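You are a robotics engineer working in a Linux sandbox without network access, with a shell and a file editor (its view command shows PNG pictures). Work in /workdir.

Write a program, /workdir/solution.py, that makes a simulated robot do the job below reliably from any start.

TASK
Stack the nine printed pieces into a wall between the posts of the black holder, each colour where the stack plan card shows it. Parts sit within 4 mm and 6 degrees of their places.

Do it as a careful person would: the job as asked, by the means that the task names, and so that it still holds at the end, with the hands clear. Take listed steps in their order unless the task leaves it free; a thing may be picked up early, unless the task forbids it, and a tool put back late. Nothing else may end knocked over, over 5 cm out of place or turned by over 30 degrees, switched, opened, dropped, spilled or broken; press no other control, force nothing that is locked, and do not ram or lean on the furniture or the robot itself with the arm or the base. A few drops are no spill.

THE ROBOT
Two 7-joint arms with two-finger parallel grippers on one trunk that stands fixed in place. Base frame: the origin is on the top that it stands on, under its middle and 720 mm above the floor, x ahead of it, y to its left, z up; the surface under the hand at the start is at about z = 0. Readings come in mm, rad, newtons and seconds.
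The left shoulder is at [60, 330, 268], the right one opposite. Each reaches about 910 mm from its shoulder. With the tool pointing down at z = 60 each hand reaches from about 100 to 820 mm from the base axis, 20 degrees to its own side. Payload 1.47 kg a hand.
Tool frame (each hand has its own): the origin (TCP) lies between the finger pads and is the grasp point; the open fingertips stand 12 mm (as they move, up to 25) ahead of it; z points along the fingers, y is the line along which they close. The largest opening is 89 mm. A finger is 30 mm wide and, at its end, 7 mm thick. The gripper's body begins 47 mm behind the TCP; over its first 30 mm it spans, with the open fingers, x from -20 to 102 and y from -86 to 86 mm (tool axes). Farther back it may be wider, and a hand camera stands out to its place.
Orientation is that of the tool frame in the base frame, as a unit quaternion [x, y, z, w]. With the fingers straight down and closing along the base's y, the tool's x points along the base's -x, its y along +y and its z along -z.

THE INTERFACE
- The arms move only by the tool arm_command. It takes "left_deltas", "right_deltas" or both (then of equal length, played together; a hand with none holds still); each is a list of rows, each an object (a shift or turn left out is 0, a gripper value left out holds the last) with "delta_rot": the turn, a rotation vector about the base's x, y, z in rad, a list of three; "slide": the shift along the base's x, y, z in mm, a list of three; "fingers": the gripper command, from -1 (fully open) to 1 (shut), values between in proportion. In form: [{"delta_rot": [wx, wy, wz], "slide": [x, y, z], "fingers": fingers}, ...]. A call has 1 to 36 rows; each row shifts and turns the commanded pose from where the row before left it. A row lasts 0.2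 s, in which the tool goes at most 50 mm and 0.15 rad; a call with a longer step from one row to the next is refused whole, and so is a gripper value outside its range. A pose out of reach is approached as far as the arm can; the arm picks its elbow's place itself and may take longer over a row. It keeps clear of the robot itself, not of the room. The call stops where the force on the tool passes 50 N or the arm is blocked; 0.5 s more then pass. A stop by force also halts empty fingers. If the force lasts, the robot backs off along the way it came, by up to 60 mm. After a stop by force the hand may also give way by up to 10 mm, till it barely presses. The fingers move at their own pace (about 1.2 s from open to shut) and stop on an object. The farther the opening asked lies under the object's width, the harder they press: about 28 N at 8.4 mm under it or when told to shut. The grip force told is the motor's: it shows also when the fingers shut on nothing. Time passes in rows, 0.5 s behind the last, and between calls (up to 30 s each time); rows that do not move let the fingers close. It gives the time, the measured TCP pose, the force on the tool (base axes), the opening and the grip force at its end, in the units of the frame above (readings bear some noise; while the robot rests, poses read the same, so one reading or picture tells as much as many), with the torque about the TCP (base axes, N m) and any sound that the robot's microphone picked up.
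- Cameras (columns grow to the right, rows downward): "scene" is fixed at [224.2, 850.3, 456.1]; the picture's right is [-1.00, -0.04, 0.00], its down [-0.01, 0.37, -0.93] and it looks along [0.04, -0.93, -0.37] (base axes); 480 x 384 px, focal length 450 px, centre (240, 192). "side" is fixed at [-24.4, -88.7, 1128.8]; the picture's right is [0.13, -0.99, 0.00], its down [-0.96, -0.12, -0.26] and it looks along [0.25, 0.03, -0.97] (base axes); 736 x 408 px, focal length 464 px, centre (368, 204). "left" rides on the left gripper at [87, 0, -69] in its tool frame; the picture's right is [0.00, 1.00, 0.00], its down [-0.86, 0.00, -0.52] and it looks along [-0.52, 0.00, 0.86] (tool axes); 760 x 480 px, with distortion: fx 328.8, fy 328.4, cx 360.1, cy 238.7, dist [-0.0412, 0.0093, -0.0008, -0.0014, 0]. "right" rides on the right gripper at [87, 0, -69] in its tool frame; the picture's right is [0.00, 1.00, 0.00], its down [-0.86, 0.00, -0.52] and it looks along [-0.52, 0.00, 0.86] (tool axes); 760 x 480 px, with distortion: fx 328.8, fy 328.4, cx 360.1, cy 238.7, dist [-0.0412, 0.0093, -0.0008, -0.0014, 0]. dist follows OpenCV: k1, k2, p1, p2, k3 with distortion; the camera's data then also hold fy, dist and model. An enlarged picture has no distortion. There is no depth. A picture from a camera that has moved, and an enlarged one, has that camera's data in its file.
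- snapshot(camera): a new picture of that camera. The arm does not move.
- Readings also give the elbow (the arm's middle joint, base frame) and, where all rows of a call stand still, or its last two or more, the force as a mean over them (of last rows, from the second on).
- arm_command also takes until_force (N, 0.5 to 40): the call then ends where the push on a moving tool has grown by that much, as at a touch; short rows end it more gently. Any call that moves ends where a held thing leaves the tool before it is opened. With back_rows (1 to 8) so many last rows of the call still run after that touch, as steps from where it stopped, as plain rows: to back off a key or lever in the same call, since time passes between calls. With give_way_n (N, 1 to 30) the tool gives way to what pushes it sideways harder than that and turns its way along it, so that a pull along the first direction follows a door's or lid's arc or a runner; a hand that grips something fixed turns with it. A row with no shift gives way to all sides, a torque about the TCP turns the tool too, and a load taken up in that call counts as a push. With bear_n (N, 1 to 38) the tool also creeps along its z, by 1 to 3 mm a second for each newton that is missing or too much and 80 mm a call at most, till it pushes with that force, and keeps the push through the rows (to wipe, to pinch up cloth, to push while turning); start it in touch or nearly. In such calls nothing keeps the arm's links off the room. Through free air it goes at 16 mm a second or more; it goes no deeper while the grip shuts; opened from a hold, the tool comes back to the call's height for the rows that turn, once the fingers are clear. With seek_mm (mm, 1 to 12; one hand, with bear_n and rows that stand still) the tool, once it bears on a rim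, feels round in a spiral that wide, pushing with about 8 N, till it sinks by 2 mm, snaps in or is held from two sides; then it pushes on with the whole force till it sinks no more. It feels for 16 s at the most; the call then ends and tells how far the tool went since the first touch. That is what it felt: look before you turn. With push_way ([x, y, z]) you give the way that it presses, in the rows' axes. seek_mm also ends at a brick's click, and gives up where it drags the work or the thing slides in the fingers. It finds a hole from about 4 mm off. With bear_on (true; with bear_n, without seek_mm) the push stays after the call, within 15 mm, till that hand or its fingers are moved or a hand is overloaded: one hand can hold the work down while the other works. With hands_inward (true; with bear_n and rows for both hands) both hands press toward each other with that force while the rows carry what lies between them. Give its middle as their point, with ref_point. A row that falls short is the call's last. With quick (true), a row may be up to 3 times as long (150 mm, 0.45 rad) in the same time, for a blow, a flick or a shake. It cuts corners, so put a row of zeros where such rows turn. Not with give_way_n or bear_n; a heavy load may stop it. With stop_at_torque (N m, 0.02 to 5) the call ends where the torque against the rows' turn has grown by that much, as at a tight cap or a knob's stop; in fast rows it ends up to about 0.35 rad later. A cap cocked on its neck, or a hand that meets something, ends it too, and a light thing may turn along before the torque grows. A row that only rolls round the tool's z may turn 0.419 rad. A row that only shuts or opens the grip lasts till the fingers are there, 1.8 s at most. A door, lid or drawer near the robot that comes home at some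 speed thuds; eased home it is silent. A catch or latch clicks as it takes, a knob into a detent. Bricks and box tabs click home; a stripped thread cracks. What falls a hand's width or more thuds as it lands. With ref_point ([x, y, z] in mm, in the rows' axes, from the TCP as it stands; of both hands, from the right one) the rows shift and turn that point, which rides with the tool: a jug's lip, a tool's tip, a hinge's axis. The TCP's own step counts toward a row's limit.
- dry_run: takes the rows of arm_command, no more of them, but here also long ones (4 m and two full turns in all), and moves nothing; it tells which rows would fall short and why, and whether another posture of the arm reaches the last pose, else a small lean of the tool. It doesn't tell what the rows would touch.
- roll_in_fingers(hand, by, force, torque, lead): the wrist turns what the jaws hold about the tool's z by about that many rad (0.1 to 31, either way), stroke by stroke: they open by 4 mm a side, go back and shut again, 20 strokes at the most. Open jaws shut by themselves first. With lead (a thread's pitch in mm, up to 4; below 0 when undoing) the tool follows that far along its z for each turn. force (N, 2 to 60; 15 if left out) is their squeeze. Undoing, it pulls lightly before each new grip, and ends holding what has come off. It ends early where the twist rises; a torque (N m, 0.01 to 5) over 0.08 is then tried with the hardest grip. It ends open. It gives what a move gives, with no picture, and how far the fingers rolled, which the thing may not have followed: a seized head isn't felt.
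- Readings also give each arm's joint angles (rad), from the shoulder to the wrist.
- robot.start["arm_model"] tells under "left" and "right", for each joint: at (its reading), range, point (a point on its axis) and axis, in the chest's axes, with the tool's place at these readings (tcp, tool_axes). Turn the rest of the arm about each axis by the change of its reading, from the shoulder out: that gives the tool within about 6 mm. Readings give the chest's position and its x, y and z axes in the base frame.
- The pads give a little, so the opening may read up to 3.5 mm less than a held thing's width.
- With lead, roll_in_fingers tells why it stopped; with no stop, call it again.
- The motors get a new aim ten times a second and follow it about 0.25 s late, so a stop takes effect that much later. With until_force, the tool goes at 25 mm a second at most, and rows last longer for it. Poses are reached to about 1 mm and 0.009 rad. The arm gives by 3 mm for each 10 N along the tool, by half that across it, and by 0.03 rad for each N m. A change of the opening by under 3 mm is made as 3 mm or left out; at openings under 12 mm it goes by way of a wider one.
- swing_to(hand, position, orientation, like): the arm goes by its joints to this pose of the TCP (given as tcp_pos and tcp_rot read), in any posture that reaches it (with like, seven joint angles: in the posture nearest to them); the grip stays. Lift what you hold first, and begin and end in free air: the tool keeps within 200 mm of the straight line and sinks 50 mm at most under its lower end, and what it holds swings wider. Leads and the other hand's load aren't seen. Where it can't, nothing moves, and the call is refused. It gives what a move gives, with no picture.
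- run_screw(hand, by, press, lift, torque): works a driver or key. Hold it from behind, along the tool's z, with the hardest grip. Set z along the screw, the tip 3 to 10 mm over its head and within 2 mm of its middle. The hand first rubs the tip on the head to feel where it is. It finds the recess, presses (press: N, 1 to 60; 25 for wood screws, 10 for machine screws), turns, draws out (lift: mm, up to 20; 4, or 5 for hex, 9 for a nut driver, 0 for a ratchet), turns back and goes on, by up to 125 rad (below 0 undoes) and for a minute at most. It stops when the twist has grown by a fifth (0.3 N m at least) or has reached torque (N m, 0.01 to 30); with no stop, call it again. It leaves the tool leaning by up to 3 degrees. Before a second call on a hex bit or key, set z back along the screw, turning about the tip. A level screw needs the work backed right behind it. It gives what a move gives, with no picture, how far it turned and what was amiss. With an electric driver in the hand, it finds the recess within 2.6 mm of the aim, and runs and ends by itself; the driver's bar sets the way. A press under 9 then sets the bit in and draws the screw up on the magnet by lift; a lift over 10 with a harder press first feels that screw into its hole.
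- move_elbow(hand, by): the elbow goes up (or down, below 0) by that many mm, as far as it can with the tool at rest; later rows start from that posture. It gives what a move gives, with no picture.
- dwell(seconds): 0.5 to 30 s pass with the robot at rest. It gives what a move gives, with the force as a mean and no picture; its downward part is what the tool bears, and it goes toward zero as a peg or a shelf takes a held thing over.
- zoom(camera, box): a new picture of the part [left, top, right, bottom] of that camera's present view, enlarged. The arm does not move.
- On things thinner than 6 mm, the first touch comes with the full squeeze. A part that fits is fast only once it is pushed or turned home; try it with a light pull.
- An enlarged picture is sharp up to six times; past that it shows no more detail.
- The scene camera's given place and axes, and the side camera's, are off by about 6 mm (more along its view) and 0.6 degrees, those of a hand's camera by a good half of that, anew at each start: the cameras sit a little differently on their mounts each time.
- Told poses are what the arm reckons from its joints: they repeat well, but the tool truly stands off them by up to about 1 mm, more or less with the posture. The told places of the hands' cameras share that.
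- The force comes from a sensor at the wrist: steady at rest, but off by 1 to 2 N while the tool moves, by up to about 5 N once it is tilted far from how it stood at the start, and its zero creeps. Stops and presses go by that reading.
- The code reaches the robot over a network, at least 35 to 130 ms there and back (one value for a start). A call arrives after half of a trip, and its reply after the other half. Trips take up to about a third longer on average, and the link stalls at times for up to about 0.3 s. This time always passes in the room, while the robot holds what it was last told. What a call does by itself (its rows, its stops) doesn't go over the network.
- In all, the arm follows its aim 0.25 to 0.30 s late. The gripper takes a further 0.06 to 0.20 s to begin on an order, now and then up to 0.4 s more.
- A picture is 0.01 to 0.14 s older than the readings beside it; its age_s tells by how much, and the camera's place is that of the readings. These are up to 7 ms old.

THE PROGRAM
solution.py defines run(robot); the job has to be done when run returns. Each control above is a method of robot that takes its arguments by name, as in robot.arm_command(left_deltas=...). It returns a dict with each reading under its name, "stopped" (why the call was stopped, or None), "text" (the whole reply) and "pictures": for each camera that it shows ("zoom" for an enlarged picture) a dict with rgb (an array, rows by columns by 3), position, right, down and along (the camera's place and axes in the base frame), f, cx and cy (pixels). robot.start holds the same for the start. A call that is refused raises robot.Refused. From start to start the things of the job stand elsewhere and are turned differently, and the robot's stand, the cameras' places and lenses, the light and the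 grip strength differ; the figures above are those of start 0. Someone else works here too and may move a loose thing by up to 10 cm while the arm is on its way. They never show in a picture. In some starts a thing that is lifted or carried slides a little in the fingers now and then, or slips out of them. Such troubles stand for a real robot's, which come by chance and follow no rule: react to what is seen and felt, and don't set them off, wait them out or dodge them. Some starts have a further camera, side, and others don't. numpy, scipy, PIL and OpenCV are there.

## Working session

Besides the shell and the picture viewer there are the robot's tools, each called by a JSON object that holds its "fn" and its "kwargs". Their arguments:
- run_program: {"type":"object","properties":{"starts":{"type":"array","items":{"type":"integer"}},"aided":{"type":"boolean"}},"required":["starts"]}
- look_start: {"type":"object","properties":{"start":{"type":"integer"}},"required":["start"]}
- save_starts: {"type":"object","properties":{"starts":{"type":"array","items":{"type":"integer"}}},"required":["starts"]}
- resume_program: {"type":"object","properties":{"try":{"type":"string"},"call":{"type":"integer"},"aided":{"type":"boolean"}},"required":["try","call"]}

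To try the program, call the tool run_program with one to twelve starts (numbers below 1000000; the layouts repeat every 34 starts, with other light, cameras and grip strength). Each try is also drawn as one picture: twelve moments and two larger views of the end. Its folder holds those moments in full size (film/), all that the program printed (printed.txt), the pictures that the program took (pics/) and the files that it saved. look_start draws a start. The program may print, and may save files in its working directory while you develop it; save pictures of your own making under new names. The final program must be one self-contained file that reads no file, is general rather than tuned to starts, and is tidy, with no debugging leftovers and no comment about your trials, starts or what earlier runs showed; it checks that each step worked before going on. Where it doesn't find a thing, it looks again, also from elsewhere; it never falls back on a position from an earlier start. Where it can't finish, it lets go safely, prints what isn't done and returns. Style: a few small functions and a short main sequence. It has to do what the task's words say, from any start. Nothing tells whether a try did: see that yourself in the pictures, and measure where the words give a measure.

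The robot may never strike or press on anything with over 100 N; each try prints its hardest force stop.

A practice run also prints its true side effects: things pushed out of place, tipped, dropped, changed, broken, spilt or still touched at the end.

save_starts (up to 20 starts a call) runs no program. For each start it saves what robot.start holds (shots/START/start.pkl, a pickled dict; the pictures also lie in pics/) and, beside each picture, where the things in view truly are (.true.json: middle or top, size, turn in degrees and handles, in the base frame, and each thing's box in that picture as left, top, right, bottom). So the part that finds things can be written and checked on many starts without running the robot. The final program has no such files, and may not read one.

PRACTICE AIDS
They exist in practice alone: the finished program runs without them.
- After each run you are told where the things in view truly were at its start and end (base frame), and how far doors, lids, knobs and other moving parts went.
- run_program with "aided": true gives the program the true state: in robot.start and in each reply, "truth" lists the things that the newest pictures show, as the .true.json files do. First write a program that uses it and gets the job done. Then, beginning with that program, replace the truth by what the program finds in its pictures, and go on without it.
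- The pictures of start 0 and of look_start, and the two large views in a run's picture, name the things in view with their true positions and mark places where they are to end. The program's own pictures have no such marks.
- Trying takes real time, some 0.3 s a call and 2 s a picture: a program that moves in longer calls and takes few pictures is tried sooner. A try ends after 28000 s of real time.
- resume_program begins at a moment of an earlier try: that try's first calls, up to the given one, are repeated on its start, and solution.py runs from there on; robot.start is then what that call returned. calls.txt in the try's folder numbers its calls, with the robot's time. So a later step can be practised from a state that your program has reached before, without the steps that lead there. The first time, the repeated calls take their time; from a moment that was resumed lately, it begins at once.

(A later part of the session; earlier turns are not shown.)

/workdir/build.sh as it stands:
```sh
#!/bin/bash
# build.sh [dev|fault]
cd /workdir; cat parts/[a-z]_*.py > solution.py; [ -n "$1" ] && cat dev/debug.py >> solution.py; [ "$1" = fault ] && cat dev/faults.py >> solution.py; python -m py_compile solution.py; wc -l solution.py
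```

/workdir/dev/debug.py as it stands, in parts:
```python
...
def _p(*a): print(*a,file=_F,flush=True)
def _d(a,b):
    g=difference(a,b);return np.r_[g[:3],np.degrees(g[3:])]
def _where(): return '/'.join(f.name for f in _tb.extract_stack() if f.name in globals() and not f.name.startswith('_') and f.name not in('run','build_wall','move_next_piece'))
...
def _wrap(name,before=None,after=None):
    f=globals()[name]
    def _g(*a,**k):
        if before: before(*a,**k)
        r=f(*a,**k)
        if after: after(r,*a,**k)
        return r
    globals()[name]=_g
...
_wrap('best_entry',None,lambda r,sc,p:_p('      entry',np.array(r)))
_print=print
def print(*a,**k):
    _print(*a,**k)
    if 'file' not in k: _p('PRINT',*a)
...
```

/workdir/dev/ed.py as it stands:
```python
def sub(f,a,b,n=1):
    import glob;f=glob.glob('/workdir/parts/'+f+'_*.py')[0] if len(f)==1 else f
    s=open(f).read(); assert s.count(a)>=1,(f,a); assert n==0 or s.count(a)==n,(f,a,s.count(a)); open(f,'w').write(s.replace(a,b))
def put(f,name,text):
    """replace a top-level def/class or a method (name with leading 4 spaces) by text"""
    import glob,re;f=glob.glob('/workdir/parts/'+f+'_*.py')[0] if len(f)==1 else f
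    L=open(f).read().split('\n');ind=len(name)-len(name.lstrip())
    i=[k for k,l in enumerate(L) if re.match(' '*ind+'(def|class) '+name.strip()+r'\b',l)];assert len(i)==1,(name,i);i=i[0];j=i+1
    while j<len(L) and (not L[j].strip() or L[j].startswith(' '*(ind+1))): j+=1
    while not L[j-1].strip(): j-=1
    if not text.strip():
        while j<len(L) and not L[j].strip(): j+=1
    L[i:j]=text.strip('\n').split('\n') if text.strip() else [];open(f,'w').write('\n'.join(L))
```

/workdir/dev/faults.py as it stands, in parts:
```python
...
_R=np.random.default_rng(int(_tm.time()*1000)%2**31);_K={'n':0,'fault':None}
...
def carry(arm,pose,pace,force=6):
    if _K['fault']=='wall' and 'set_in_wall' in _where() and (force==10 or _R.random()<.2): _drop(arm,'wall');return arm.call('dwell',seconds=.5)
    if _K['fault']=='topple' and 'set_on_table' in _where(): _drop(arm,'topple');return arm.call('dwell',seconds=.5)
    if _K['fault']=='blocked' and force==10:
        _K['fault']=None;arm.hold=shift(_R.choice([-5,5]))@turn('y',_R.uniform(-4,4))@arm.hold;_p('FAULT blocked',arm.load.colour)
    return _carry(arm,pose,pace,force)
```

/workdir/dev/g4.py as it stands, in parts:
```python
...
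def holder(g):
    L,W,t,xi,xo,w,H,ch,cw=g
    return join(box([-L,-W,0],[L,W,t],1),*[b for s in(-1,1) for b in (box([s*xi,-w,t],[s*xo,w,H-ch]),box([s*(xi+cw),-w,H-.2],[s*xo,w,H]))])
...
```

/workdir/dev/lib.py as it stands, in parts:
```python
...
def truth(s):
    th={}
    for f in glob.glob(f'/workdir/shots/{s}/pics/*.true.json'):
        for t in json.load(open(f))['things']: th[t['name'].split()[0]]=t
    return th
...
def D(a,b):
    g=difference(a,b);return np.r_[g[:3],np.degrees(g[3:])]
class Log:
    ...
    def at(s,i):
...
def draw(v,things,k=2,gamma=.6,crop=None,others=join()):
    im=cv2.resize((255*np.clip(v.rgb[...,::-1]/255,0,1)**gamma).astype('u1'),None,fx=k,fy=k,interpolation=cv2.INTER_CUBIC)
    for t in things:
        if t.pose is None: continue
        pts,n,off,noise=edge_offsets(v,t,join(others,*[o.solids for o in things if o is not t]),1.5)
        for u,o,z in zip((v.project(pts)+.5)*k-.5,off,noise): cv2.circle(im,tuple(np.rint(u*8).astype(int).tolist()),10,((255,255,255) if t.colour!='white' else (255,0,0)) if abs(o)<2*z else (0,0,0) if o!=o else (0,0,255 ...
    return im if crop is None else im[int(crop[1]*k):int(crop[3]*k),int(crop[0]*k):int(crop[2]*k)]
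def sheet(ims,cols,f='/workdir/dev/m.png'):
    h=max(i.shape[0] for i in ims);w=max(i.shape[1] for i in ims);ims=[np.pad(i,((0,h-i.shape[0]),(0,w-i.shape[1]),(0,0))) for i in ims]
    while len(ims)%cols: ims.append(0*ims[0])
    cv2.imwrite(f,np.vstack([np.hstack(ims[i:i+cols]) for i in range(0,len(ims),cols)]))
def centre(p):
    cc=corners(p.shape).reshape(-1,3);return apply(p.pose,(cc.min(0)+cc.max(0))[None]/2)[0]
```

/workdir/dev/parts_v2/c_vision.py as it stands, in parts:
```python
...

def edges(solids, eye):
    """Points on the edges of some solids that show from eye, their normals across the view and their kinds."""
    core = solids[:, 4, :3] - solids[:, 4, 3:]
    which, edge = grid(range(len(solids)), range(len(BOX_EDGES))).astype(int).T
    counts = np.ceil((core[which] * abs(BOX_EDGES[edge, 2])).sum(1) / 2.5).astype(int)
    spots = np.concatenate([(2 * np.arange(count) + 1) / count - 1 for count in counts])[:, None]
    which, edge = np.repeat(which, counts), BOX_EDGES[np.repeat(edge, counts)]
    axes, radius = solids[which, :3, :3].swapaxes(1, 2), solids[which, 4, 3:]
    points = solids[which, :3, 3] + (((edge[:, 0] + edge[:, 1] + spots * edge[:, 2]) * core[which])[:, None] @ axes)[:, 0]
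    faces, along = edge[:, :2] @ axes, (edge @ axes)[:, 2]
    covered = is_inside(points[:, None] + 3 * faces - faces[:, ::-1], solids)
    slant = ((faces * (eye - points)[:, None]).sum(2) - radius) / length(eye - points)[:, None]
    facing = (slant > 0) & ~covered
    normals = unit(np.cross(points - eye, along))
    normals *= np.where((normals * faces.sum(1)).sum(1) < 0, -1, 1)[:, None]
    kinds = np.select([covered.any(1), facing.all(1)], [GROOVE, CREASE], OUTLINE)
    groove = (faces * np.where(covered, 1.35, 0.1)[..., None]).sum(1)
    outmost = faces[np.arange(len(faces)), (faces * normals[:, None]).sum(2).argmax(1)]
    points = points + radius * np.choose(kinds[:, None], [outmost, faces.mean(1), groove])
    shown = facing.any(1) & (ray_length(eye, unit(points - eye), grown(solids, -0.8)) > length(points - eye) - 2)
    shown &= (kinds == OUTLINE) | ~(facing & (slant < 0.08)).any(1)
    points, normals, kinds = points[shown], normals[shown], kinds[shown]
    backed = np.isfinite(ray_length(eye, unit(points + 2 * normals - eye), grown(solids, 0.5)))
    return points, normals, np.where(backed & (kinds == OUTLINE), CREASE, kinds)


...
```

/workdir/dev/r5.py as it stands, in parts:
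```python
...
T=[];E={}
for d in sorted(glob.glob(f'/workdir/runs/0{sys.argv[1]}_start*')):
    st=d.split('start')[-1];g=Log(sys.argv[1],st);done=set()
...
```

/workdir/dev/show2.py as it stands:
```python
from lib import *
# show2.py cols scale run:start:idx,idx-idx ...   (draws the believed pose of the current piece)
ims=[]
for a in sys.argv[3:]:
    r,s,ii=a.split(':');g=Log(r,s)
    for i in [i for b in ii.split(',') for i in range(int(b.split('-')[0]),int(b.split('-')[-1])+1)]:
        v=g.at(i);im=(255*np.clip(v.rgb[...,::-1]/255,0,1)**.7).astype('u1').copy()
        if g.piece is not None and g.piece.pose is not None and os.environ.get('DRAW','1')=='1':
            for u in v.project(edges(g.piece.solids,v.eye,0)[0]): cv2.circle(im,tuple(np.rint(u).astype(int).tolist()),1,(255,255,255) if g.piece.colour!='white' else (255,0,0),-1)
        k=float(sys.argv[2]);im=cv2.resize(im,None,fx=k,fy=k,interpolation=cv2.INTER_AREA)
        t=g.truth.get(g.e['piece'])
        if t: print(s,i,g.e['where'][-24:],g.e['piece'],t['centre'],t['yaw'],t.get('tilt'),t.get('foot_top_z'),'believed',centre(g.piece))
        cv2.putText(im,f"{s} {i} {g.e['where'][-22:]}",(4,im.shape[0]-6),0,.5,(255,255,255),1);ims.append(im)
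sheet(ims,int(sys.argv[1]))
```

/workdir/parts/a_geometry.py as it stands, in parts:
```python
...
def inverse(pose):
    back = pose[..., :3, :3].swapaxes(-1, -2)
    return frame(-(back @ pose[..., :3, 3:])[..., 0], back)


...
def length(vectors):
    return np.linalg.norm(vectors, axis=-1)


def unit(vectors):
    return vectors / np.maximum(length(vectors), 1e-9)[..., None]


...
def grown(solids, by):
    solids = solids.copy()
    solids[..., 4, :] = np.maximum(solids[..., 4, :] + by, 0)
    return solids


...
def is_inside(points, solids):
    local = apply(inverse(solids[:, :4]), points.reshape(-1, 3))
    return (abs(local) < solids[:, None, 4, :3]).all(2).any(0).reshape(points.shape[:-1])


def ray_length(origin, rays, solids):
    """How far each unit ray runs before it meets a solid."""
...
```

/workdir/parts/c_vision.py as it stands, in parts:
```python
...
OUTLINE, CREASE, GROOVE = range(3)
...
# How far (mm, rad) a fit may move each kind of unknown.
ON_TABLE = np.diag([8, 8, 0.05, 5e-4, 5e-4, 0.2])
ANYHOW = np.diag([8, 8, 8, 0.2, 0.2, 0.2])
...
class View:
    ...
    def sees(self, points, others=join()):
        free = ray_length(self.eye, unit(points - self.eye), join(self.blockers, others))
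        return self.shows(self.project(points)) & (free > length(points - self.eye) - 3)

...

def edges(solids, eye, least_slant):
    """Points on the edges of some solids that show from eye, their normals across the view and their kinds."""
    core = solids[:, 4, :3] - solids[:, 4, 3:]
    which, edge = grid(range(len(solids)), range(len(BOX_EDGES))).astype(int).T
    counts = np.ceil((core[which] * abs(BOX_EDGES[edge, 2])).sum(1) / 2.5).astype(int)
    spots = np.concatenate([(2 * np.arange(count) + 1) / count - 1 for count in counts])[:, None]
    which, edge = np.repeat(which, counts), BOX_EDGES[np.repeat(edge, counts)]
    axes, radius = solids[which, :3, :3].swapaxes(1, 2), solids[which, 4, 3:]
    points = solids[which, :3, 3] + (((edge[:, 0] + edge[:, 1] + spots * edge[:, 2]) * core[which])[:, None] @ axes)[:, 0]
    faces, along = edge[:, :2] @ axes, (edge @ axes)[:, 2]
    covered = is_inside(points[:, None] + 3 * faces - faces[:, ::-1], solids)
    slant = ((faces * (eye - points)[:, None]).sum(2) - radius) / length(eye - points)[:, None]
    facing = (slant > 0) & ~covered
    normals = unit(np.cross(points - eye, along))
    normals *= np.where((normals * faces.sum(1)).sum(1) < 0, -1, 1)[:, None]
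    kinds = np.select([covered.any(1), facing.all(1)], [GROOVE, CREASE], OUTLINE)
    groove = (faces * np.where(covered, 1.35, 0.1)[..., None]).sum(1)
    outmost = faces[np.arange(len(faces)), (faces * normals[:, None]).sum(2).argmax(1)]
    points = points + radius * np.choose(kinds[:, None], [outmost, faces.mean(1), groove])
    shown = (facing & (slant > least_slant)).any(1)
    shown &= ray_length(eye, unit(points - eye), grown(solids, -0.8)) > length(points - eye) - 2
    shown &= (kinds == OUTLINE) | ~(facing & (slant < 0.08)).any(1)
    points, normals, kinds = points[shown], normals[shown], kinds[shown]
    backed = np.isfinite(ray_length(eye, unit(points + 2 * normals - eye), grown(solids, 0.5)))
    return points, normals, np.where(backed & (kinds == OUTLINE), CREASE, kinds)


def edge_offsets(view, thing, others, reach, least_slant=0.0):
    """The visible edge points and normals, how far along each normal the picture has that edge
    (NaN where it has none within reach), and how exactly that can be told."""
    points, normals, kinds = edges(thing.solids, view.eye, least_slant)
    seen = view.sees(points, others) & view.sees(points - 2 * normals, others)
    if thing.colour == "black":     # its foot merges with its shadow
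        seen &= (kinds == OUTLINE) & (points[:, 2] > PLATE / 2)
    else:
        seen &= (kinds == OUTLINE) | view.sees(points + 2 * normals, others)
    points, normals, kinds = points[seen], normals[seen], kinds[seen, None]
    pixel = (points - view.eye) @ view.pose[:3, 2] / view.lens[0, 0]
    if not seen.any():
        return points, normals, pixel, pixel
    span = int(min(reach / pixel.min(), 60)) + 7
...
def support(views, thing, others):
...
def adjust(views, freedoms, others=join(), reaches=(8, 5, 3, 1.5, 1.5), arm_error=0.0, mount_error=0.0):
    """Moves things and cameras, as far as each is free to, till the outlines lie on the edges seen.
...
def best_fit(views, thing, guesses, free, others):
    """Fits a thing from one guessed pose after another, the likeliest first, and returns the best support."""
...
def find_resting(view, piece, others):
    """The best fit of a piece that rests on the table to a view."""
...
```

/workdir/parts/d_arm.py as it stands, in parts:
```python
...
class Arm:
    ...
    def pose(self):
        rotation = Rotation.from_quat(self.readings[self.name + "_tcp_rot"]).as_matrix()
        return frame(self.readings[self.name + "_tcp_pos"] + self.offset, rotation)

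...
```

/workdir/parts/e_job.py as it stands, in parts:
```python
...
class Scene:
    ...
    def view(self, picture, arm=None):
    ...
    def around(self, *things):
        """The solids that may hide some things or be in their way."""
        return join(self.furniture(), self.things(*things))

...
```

View /workdir/dev/m.png

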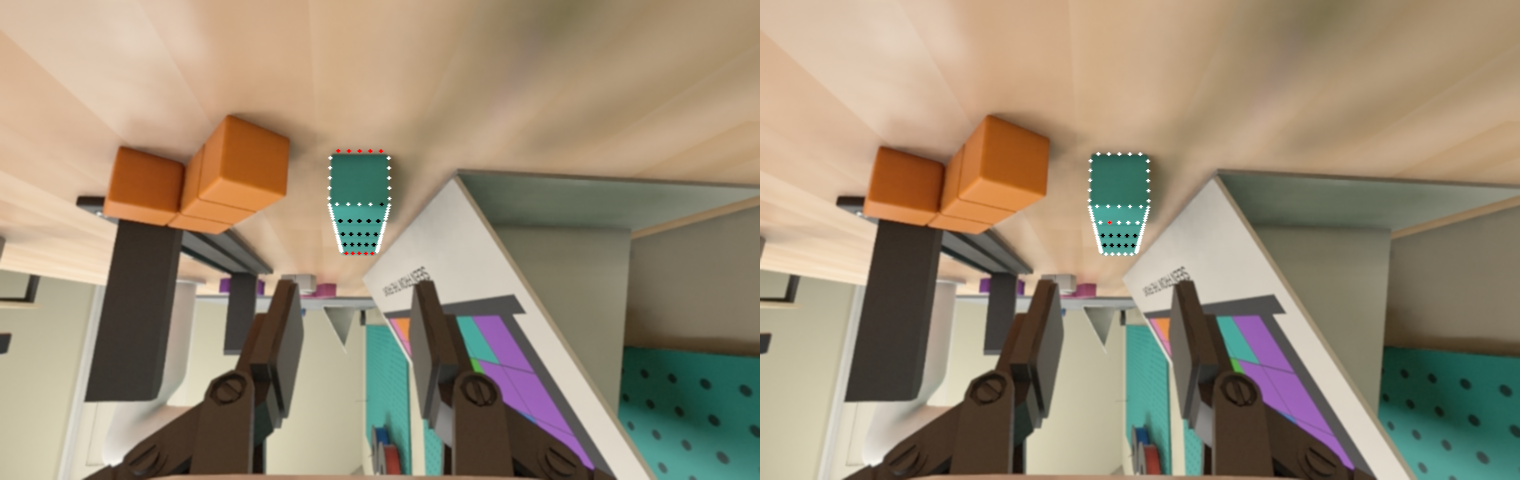

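```bash
cd /workdir/dev && python - <<'E'
from ed import *
sub('c','''def edges(solids, eye, least_slant):
    """Points on the edges of some solids that show from eye, their normals across the view and their kinds."""''','''def edges(solids, eye):
    """Points on the edges of some solids that show from eye, their normals across the view, their kinds,
    and how squarely their faces are seen."""''')
sub('c','''    shown = (facing & (slant > least_slant)).any(1)
    shown &= ray_length(eye, unit(points - eye), grown(solids, -0.8)) > length(points - eye) - 2
''','''    shown = facing.any(1) & (ray_length(eye, unit(points - eye), grown(solids, -0.8)) > length(points - eye) - 2)
''')
sub('c','np.where(backed & (kinds == OUTLINE), CREASE, kinds)','np.where(backed & (kinds == OUTLINE), CREASE, kinds), (slant * facing).max(1)[shown]')
sub('c','''    points, normals, kinds = edges(thing.solids, view.eye, least_slant)
    seen = view.sees(points, others) & view.sees(points - 2 * normals, others)
''','''    points, normals, kinds, slants = edges(thing.solids, view.eye)
    seen = view.sees(points, others) & view.sees(points - 2 * normals, others)
    seen &= (slants > least_slant) | (kinds == OUTLINE) & ~is_inside(points, grown(others, 3))
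''')
sub('show2.py','v.eye,0)','v.eye)')
sub('faults.py',"(force==10 or _R.random()<.2)","('lower' in _where() or _R.random()<.2)")
sub('faults.py',"and force==10:","and 'lower' in _where():")
sub('debug.py',"_print=print","_wrap('lower_into_slot',None,lambda r,sc,arm,*a:_p('      LOWERED',r,_d(arm.load.slot,inverse(sc.holder.pose)@arm.load.pose)))\n_ac=Scene.accept\ndef _a(sc,p,f):\n    _ac(sc,p,f)\n    if 'search' in _where(): _p('      FALLEN',p.colour,'%.2f %d %d'%f[:3],p.found,p.seated,p.pose[:3,3],p.pose[2,:3])\nScene.accept=_a\n_print=print")
E
(timeout 570 python r1.py 14 33 37 25 26 > /tmp/a.txt 2>&1 &  timeout 570 python r1.py 13 1032 1033 1037 1040 > /tmp/b.txt 2>&1; wait); cat /tmp/a.txt /tmp/b.txt; cd ..; ./build.sh fault
```

```text
33 14 pick/confirm WRONG orange was 2.3 now 6.5 0.85 92 1
33 61 pick/confirm WRONG white was 1.6 now 6.7 0.83 80 0
33 108 LOADERR green 3.8
33 done 75 81s
37 12 urvey/search/look_at WRONG teal was 6.4 now 6.9 0.95 73 1
37 14 urvey/search/look_at WRONG teal was 6.3 now 9.6 0.93 162 1
37 14 urvey/search/look_at WRONG orange was 6.0 now 10.3 0.88 111 1
37 77 LOADERR pink 4.1
37 79 LOADERR pink 4.3
37 81 LOADERR pink 4.7
37 81 measure_wall 2 UNSEATED teal 0.98 68 1 [-4.2  0.1  1.3  0.8  0.5  0. ] err 1.6
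37 87 wall/look_at 2 UNPROVEN teal 0.92 166 1 [-4.6  0.1  1.1 -0.2 -1.2 -0. ] err 1.9
37 87 wall/look_at 2 UNSEATED orange 0.89 189 1 [-4.9 -0.1  0.5  1.2 -0.3 -2.3] err 1.0
37 87 wall/look_at 2 UNSEATED red 0.89 268 1 [-4.7  0.7 -0.4  0.7  0.2  0.5] err 1.0
37 133 pick/confirm LOST purple was 3.3 now 9.3 0.36 109 0
37 137 pick/confirm UNCONFIRMED white was 0.7 now 0.7 0.74 66 0
37 151 HOLD True green [ 4.1 -0.8 -0.6  0.1 -0.3 -0.2] err 1.1
37 173 set_on_table WRONG blue was 2.2 now 6.8 0.87 72 0
37 done 88 179s
25 86 HOLD True green [ 4.1  0.6  4.  -0.  -1.6 -0.3] err 0.5
25 done 61 67s
26 59 HOLD True red [-0.5  1.2  2.7 -0.1  3.4  0.2] err 0.8
26 147 HOLD True blue [-0.5 -0.3  2.8 -0.1  3.6 -0. ] err 0.8
26 done 79 77s
1032 2 ey/calibrate/look_at WRONG purple was nan now 18.2 0.77 149 1
1032 18 set_on_table WRONG yellow was 3.2 now 6.2 0.85 85 1
1032 done 80 93s
1033 52 set_on_table/confirm UNCONFIRMED pink was 28.2 now 28.2 -0.30 126 0
1033 56 stock/search/look_at WRONG white was 7.6 now 6.4 0.98 58 0
1033 57 stock/search/look_at WRONG white was 6.4 now 6.3 0.81 171 1
1033 60 pick/confirm UNCONFIRMED pink was 27.2 now 27.2 0.47 66 0
1033 63 set_on_table/confirm UNCONFIRMED pink was 20.5 now 20.5 0.22 66 0
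1033 done 62 65s
1037 74 HOLD True pink [ 1.2 -0.5  4.1  0.1  1.5 -0.1] err 0.9
1037 85 set_on_table/confirm UNCONFIRMED white was 6.3 now 19.0 0.92 73 0
1037 88 pick/confirm WRONG white was 19.0 now 19.0 0.87 83 0
1037 89 HOLD False white [0. 0. 0. 0. 0. 0.] err 12.6
1037 89 LOADERR white 13.0
1037 91 HOLD False white [0. 0. 0. 0. 0. 0.] err 15.8
1037 91 LOADERR white 16.1
1037 93 LOADERR white 17.7
1037 110 wall/look_at 2 UNPROVEN white 0.39 286 0 [-0.8  3.9 -1.   1.3 -0.2  1.2] err 20.1
1037 112 pick/confirm WRONG white was 20.2 now 20.6 0.81 89 0
1037 139 HOLD True yellow [ 0.6  0.7 10.1  0.  -0.5 -0.2] err 1.3
1037 done 81 108s
1040 0 ey/calibrate/look_at WRONG pink was nan now 20.0 0.86 158 1
1040 2 ey/calibrate/look_at LOST orange was 2.3 now 9.5 0.47 69 0
1040 124 LOADERR purple 5.7
1040 done 67 68s
1639 solution.py
```

```bash
cd /workdir/dev && python - <<'E'
from lib import *
ims=[]
for st,i,c in((37,137,'white'),(33,14,'orange')):
    g=Log(14,st);v=g.at(i);p=g.P[c];o=g.sc.around(p)
    print(v.eye,p.pose[:3,3],support([v],p,o)[:3],best_fit([v],p,[p.pose],ON_TABLE,o)[:3],find_resting(v,p,o)[:3],g.truth[c])
    t=replace(p);adjust([v],{t:ON_TABLE},o);print(support([v],t,o)[:3],D(p.pose,t.pose))
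    ims+=[draw(v,[p],1),draw(v,[t],1)]
sheet(ims,2)
E
```

```text
[398.8 527.3  81.5] [258.9 415.3  34.7] (np.float64(0.7381632893559704), 66, np.False_) (np.float64(0.5328184648926386), 84, np.False_) (0, 0, False) {'name': 'white l-shaped piece', 'centre': [254.0, 411.0, 42.0], 'size': [83.0, 55.0, 27.0], 'yaw': -140.0, 'tilt': 90, 'foot_top_z': [0.0, 83.0]}
(np.float64(0.5328184648926386), 84, np.False_) [-1.2 -3.2  0.   0.   0.   6.5]
[434.2 409.7  96.6] [290.2 158.   13.6] (np.float64(0.2330368947584301), 92, np.False_) (np.float64(0.8541092182772169), 92, np.True_) (np.float64(0.8490257528026003), 92, np.True_) {'name': 'orange l-shaped piece', 'centre': [290.0, 166.0, 14.0], 'size': [83.0, 55.0, 27.0], 'yaw': 54.0, 'tilt': 0, 'foot_top_z': [0.0, 27.0]}
(np.float64(0.8541092182772169), 92, np.True_) [-3.2 -6.5  0.  -0.   0.  -0.4]
```

View /workdir/dev/m.png

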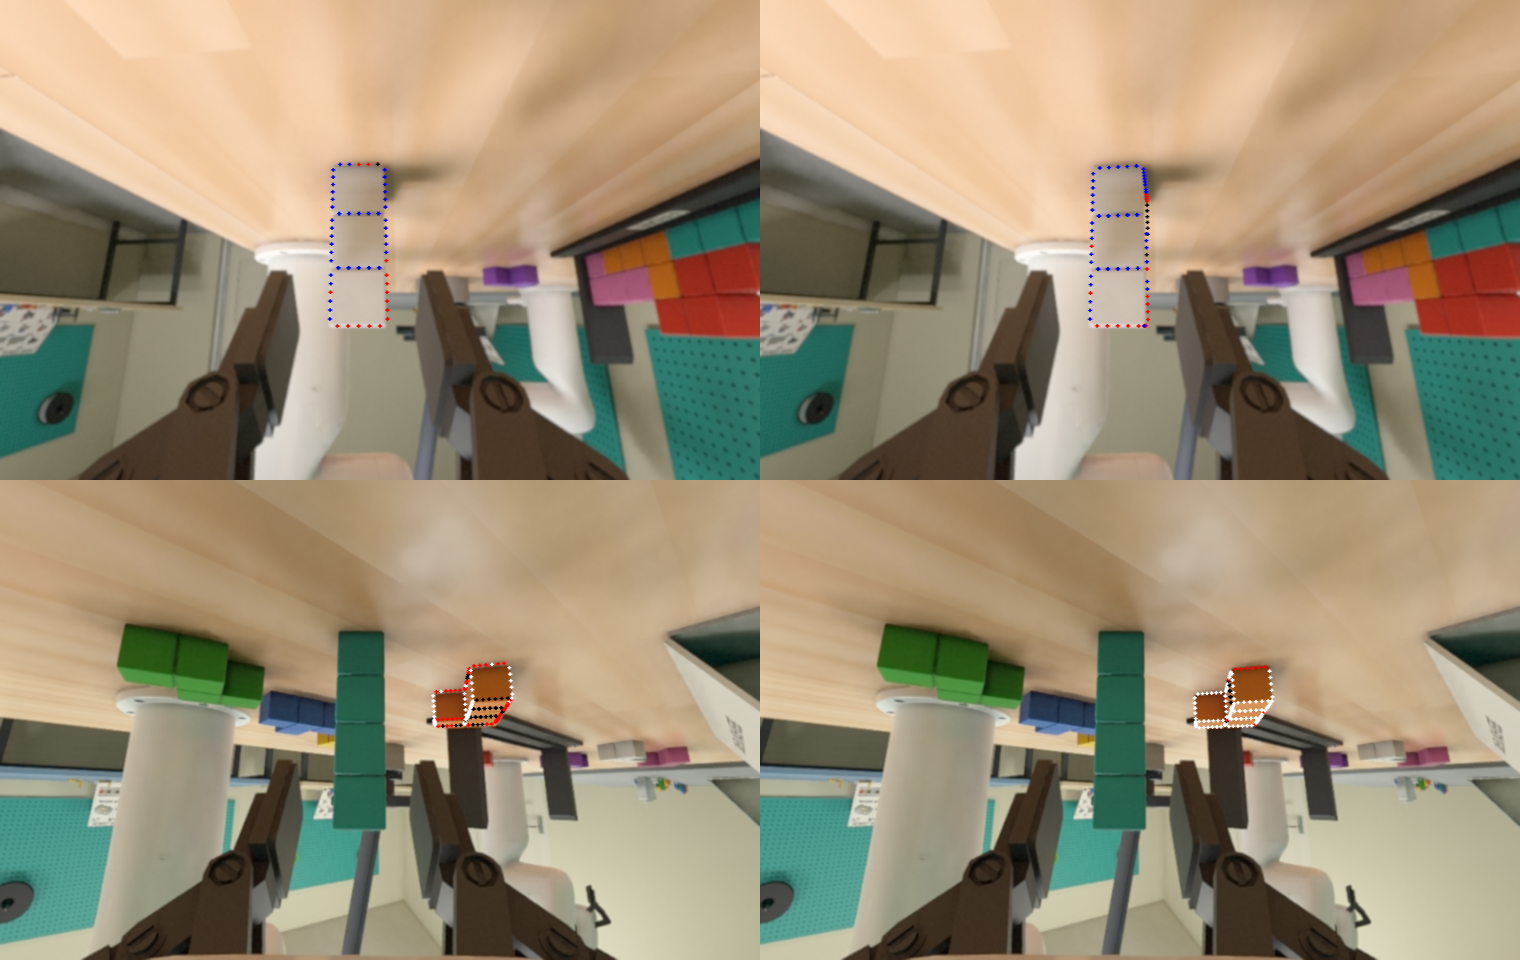

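```bash
cd /workdir/dev && cat > r6.py <<'E'
from lib import *
np.set_printoptions(precision=2)
R=[]
for d in sorted(glob.glob(f'/workdir/runs/0{sys.argv[1]}_start*')):
    st=d.split('start')[-1];g=Log(sys.argv[1],st)
    for i,e in enumerate(g.L):
        if not e['where'].endswith('confirm'): continue
        v=g.at(i);p=g.piece;t=g.truth.get(p.colour)
        if not t or length(centre(p)-t['centre'])>10 or t['tilt'] not in(0,90,180): continue
        r=[]
        for s,y in((8,.2),(8,.01),(8,.004),(.3,.004),(.15,.002)):
            f=best_fit([v],p,[p.pose],np.diag([s,s,.05,5e-4,5e-4,y]),g.sc.around(p));T=p.pose if f.pose is None else f.pose
            ax=T[:2,0 if abs(T[2,1])>.7 else 1]
            r.append([f.share,length(centre(replace(p,pose=T))[:2]-t['centre'][:2]),abs((np.degrees(np.arctan2(ax[1],ax[0]))-t['yaw']+45)%90-45)])
        if r[0][2]<15: R.append(r)
R=np.array(R);print(len(R))
for k in range(R.shape[1]): print(np.percentile(R[:,k,0],[0,1,5,50]),np.percentile(R[:,k,1],[50,95,99,100]),np.percentile(R[:,k,2],[50,90,95,99,100]))
E
(timeout 570 python r6.py 13 > /tmp/a.txt 2>&1 &  timeout 570 python r6.py 14 > /tmp/b.txt 2>&1; wait); cat /tmp/a.txt; cat /tmp/b.txt
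```

```text
383
[0.07 0.78 0.87 0.97] [1.24 2.94 3.81 4.94] [ 0.31  0.92  2.89  8.82 14.64]
[0.08 0.78 0.88 0.97] [1.21 2.94 3.83 5.55] [ 0.29  0.66  0.99  8.52 15.64]
[0.05 0.78 0.87 0.97] [1.22 2.94 3.84 6.35] [ 0.32  0.7   1.19  8.36 15.79]
[0.   0.36 0.79 0.96] [1.16 2.52 4.16 7.52] [ 0.32  0.73  1.25  8.36 15.8 ]
[0.   0.   0.36 0.92] [1.18 2.79 4.8  7.52] [ 0.34  0.82  1.48  8.32 15.76]
370
[0.53 0.83 0.87 0.97] [0.9  2.49 3.57 4.61] [ 0.34  1.45  5.22 13.02 14.96]
[0.76 0.83 0.87 0.97] [0.87 2.43 3.55 4.61] [ 0.3   0.85  1.88 12.86 14.83]
[0.76 0.83 0.87 0.97] [0.9  2.42 3.52 4.59] [ 0.31  1.01  1.9  12.93 14.88]
[0.33 0.58 0.79 0.96] [0.85 2.28 3.02 4.13] [ 0.31  1.05  1.92 12.9  14.87]
[0.   0.   0.35 0.93] [0.88 2.62 4.61 6.76] [ 0.33  1.19  2.02 12.97 14.9 ]
```

```bash
cd /workdir/dev && cat > r7.py <<'E'
from lib import *
import lib
R=[]
for d in sorted(glob.glob(f'/workdir/runs/0{sys.argv[1]}_start*')):
    st=d.split('start')[-1];g=Log(sys.argv[1],st)
    for i in [i for i,e in enumerate(g.L) if 'calibrate' in e['where']][::2]:
        v=g.at(i)
        for p in g.sc.pieces:
            t=g.truth.get(p.colour)
            if not t: continue
            r=[]
            for y in(.2,.012):
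                lib.ON_TABLE=np.diag([8,8,.05,5e-4,5e-4,y]);f=find_resting(v,p,g.sc.around(p));ok=f.share>.75 and f.whole
                r.append([ok,ok and length(centre(replace(p,pose=f.pose))-t['centre'])>16,f.share*ok])
            R.append(r)
np.set_printoptions(precision=3);print(len(R),np.mean(R,0))
E
(timeout 570 python r7.py 13 > /tmp/a.txt 2>&1 &  timeout 570 python r7.py 14 > /tmp/b.txt 2>&1; wait); cat /tmp/a.txt; cat /tmp/b.txt; python - <<'E'
from ed import *
sub('c','np.diag([8, 8, 0.05, 5e-4, 5e-4, 0.2])','np.diag([8, 8, 0.05, 5e-4, 5e-4, 0.012])')
E
cd ..; ./build.sh fault; cp -r parts dev/parts_v3
```

```text
324 [[0.333 0.006 0.308]
 [0.327 0.003 0.3  ]]
324 [[0.333 0.    0.303]
 [0.324 0.    0.293]]
1639 solution.py
```

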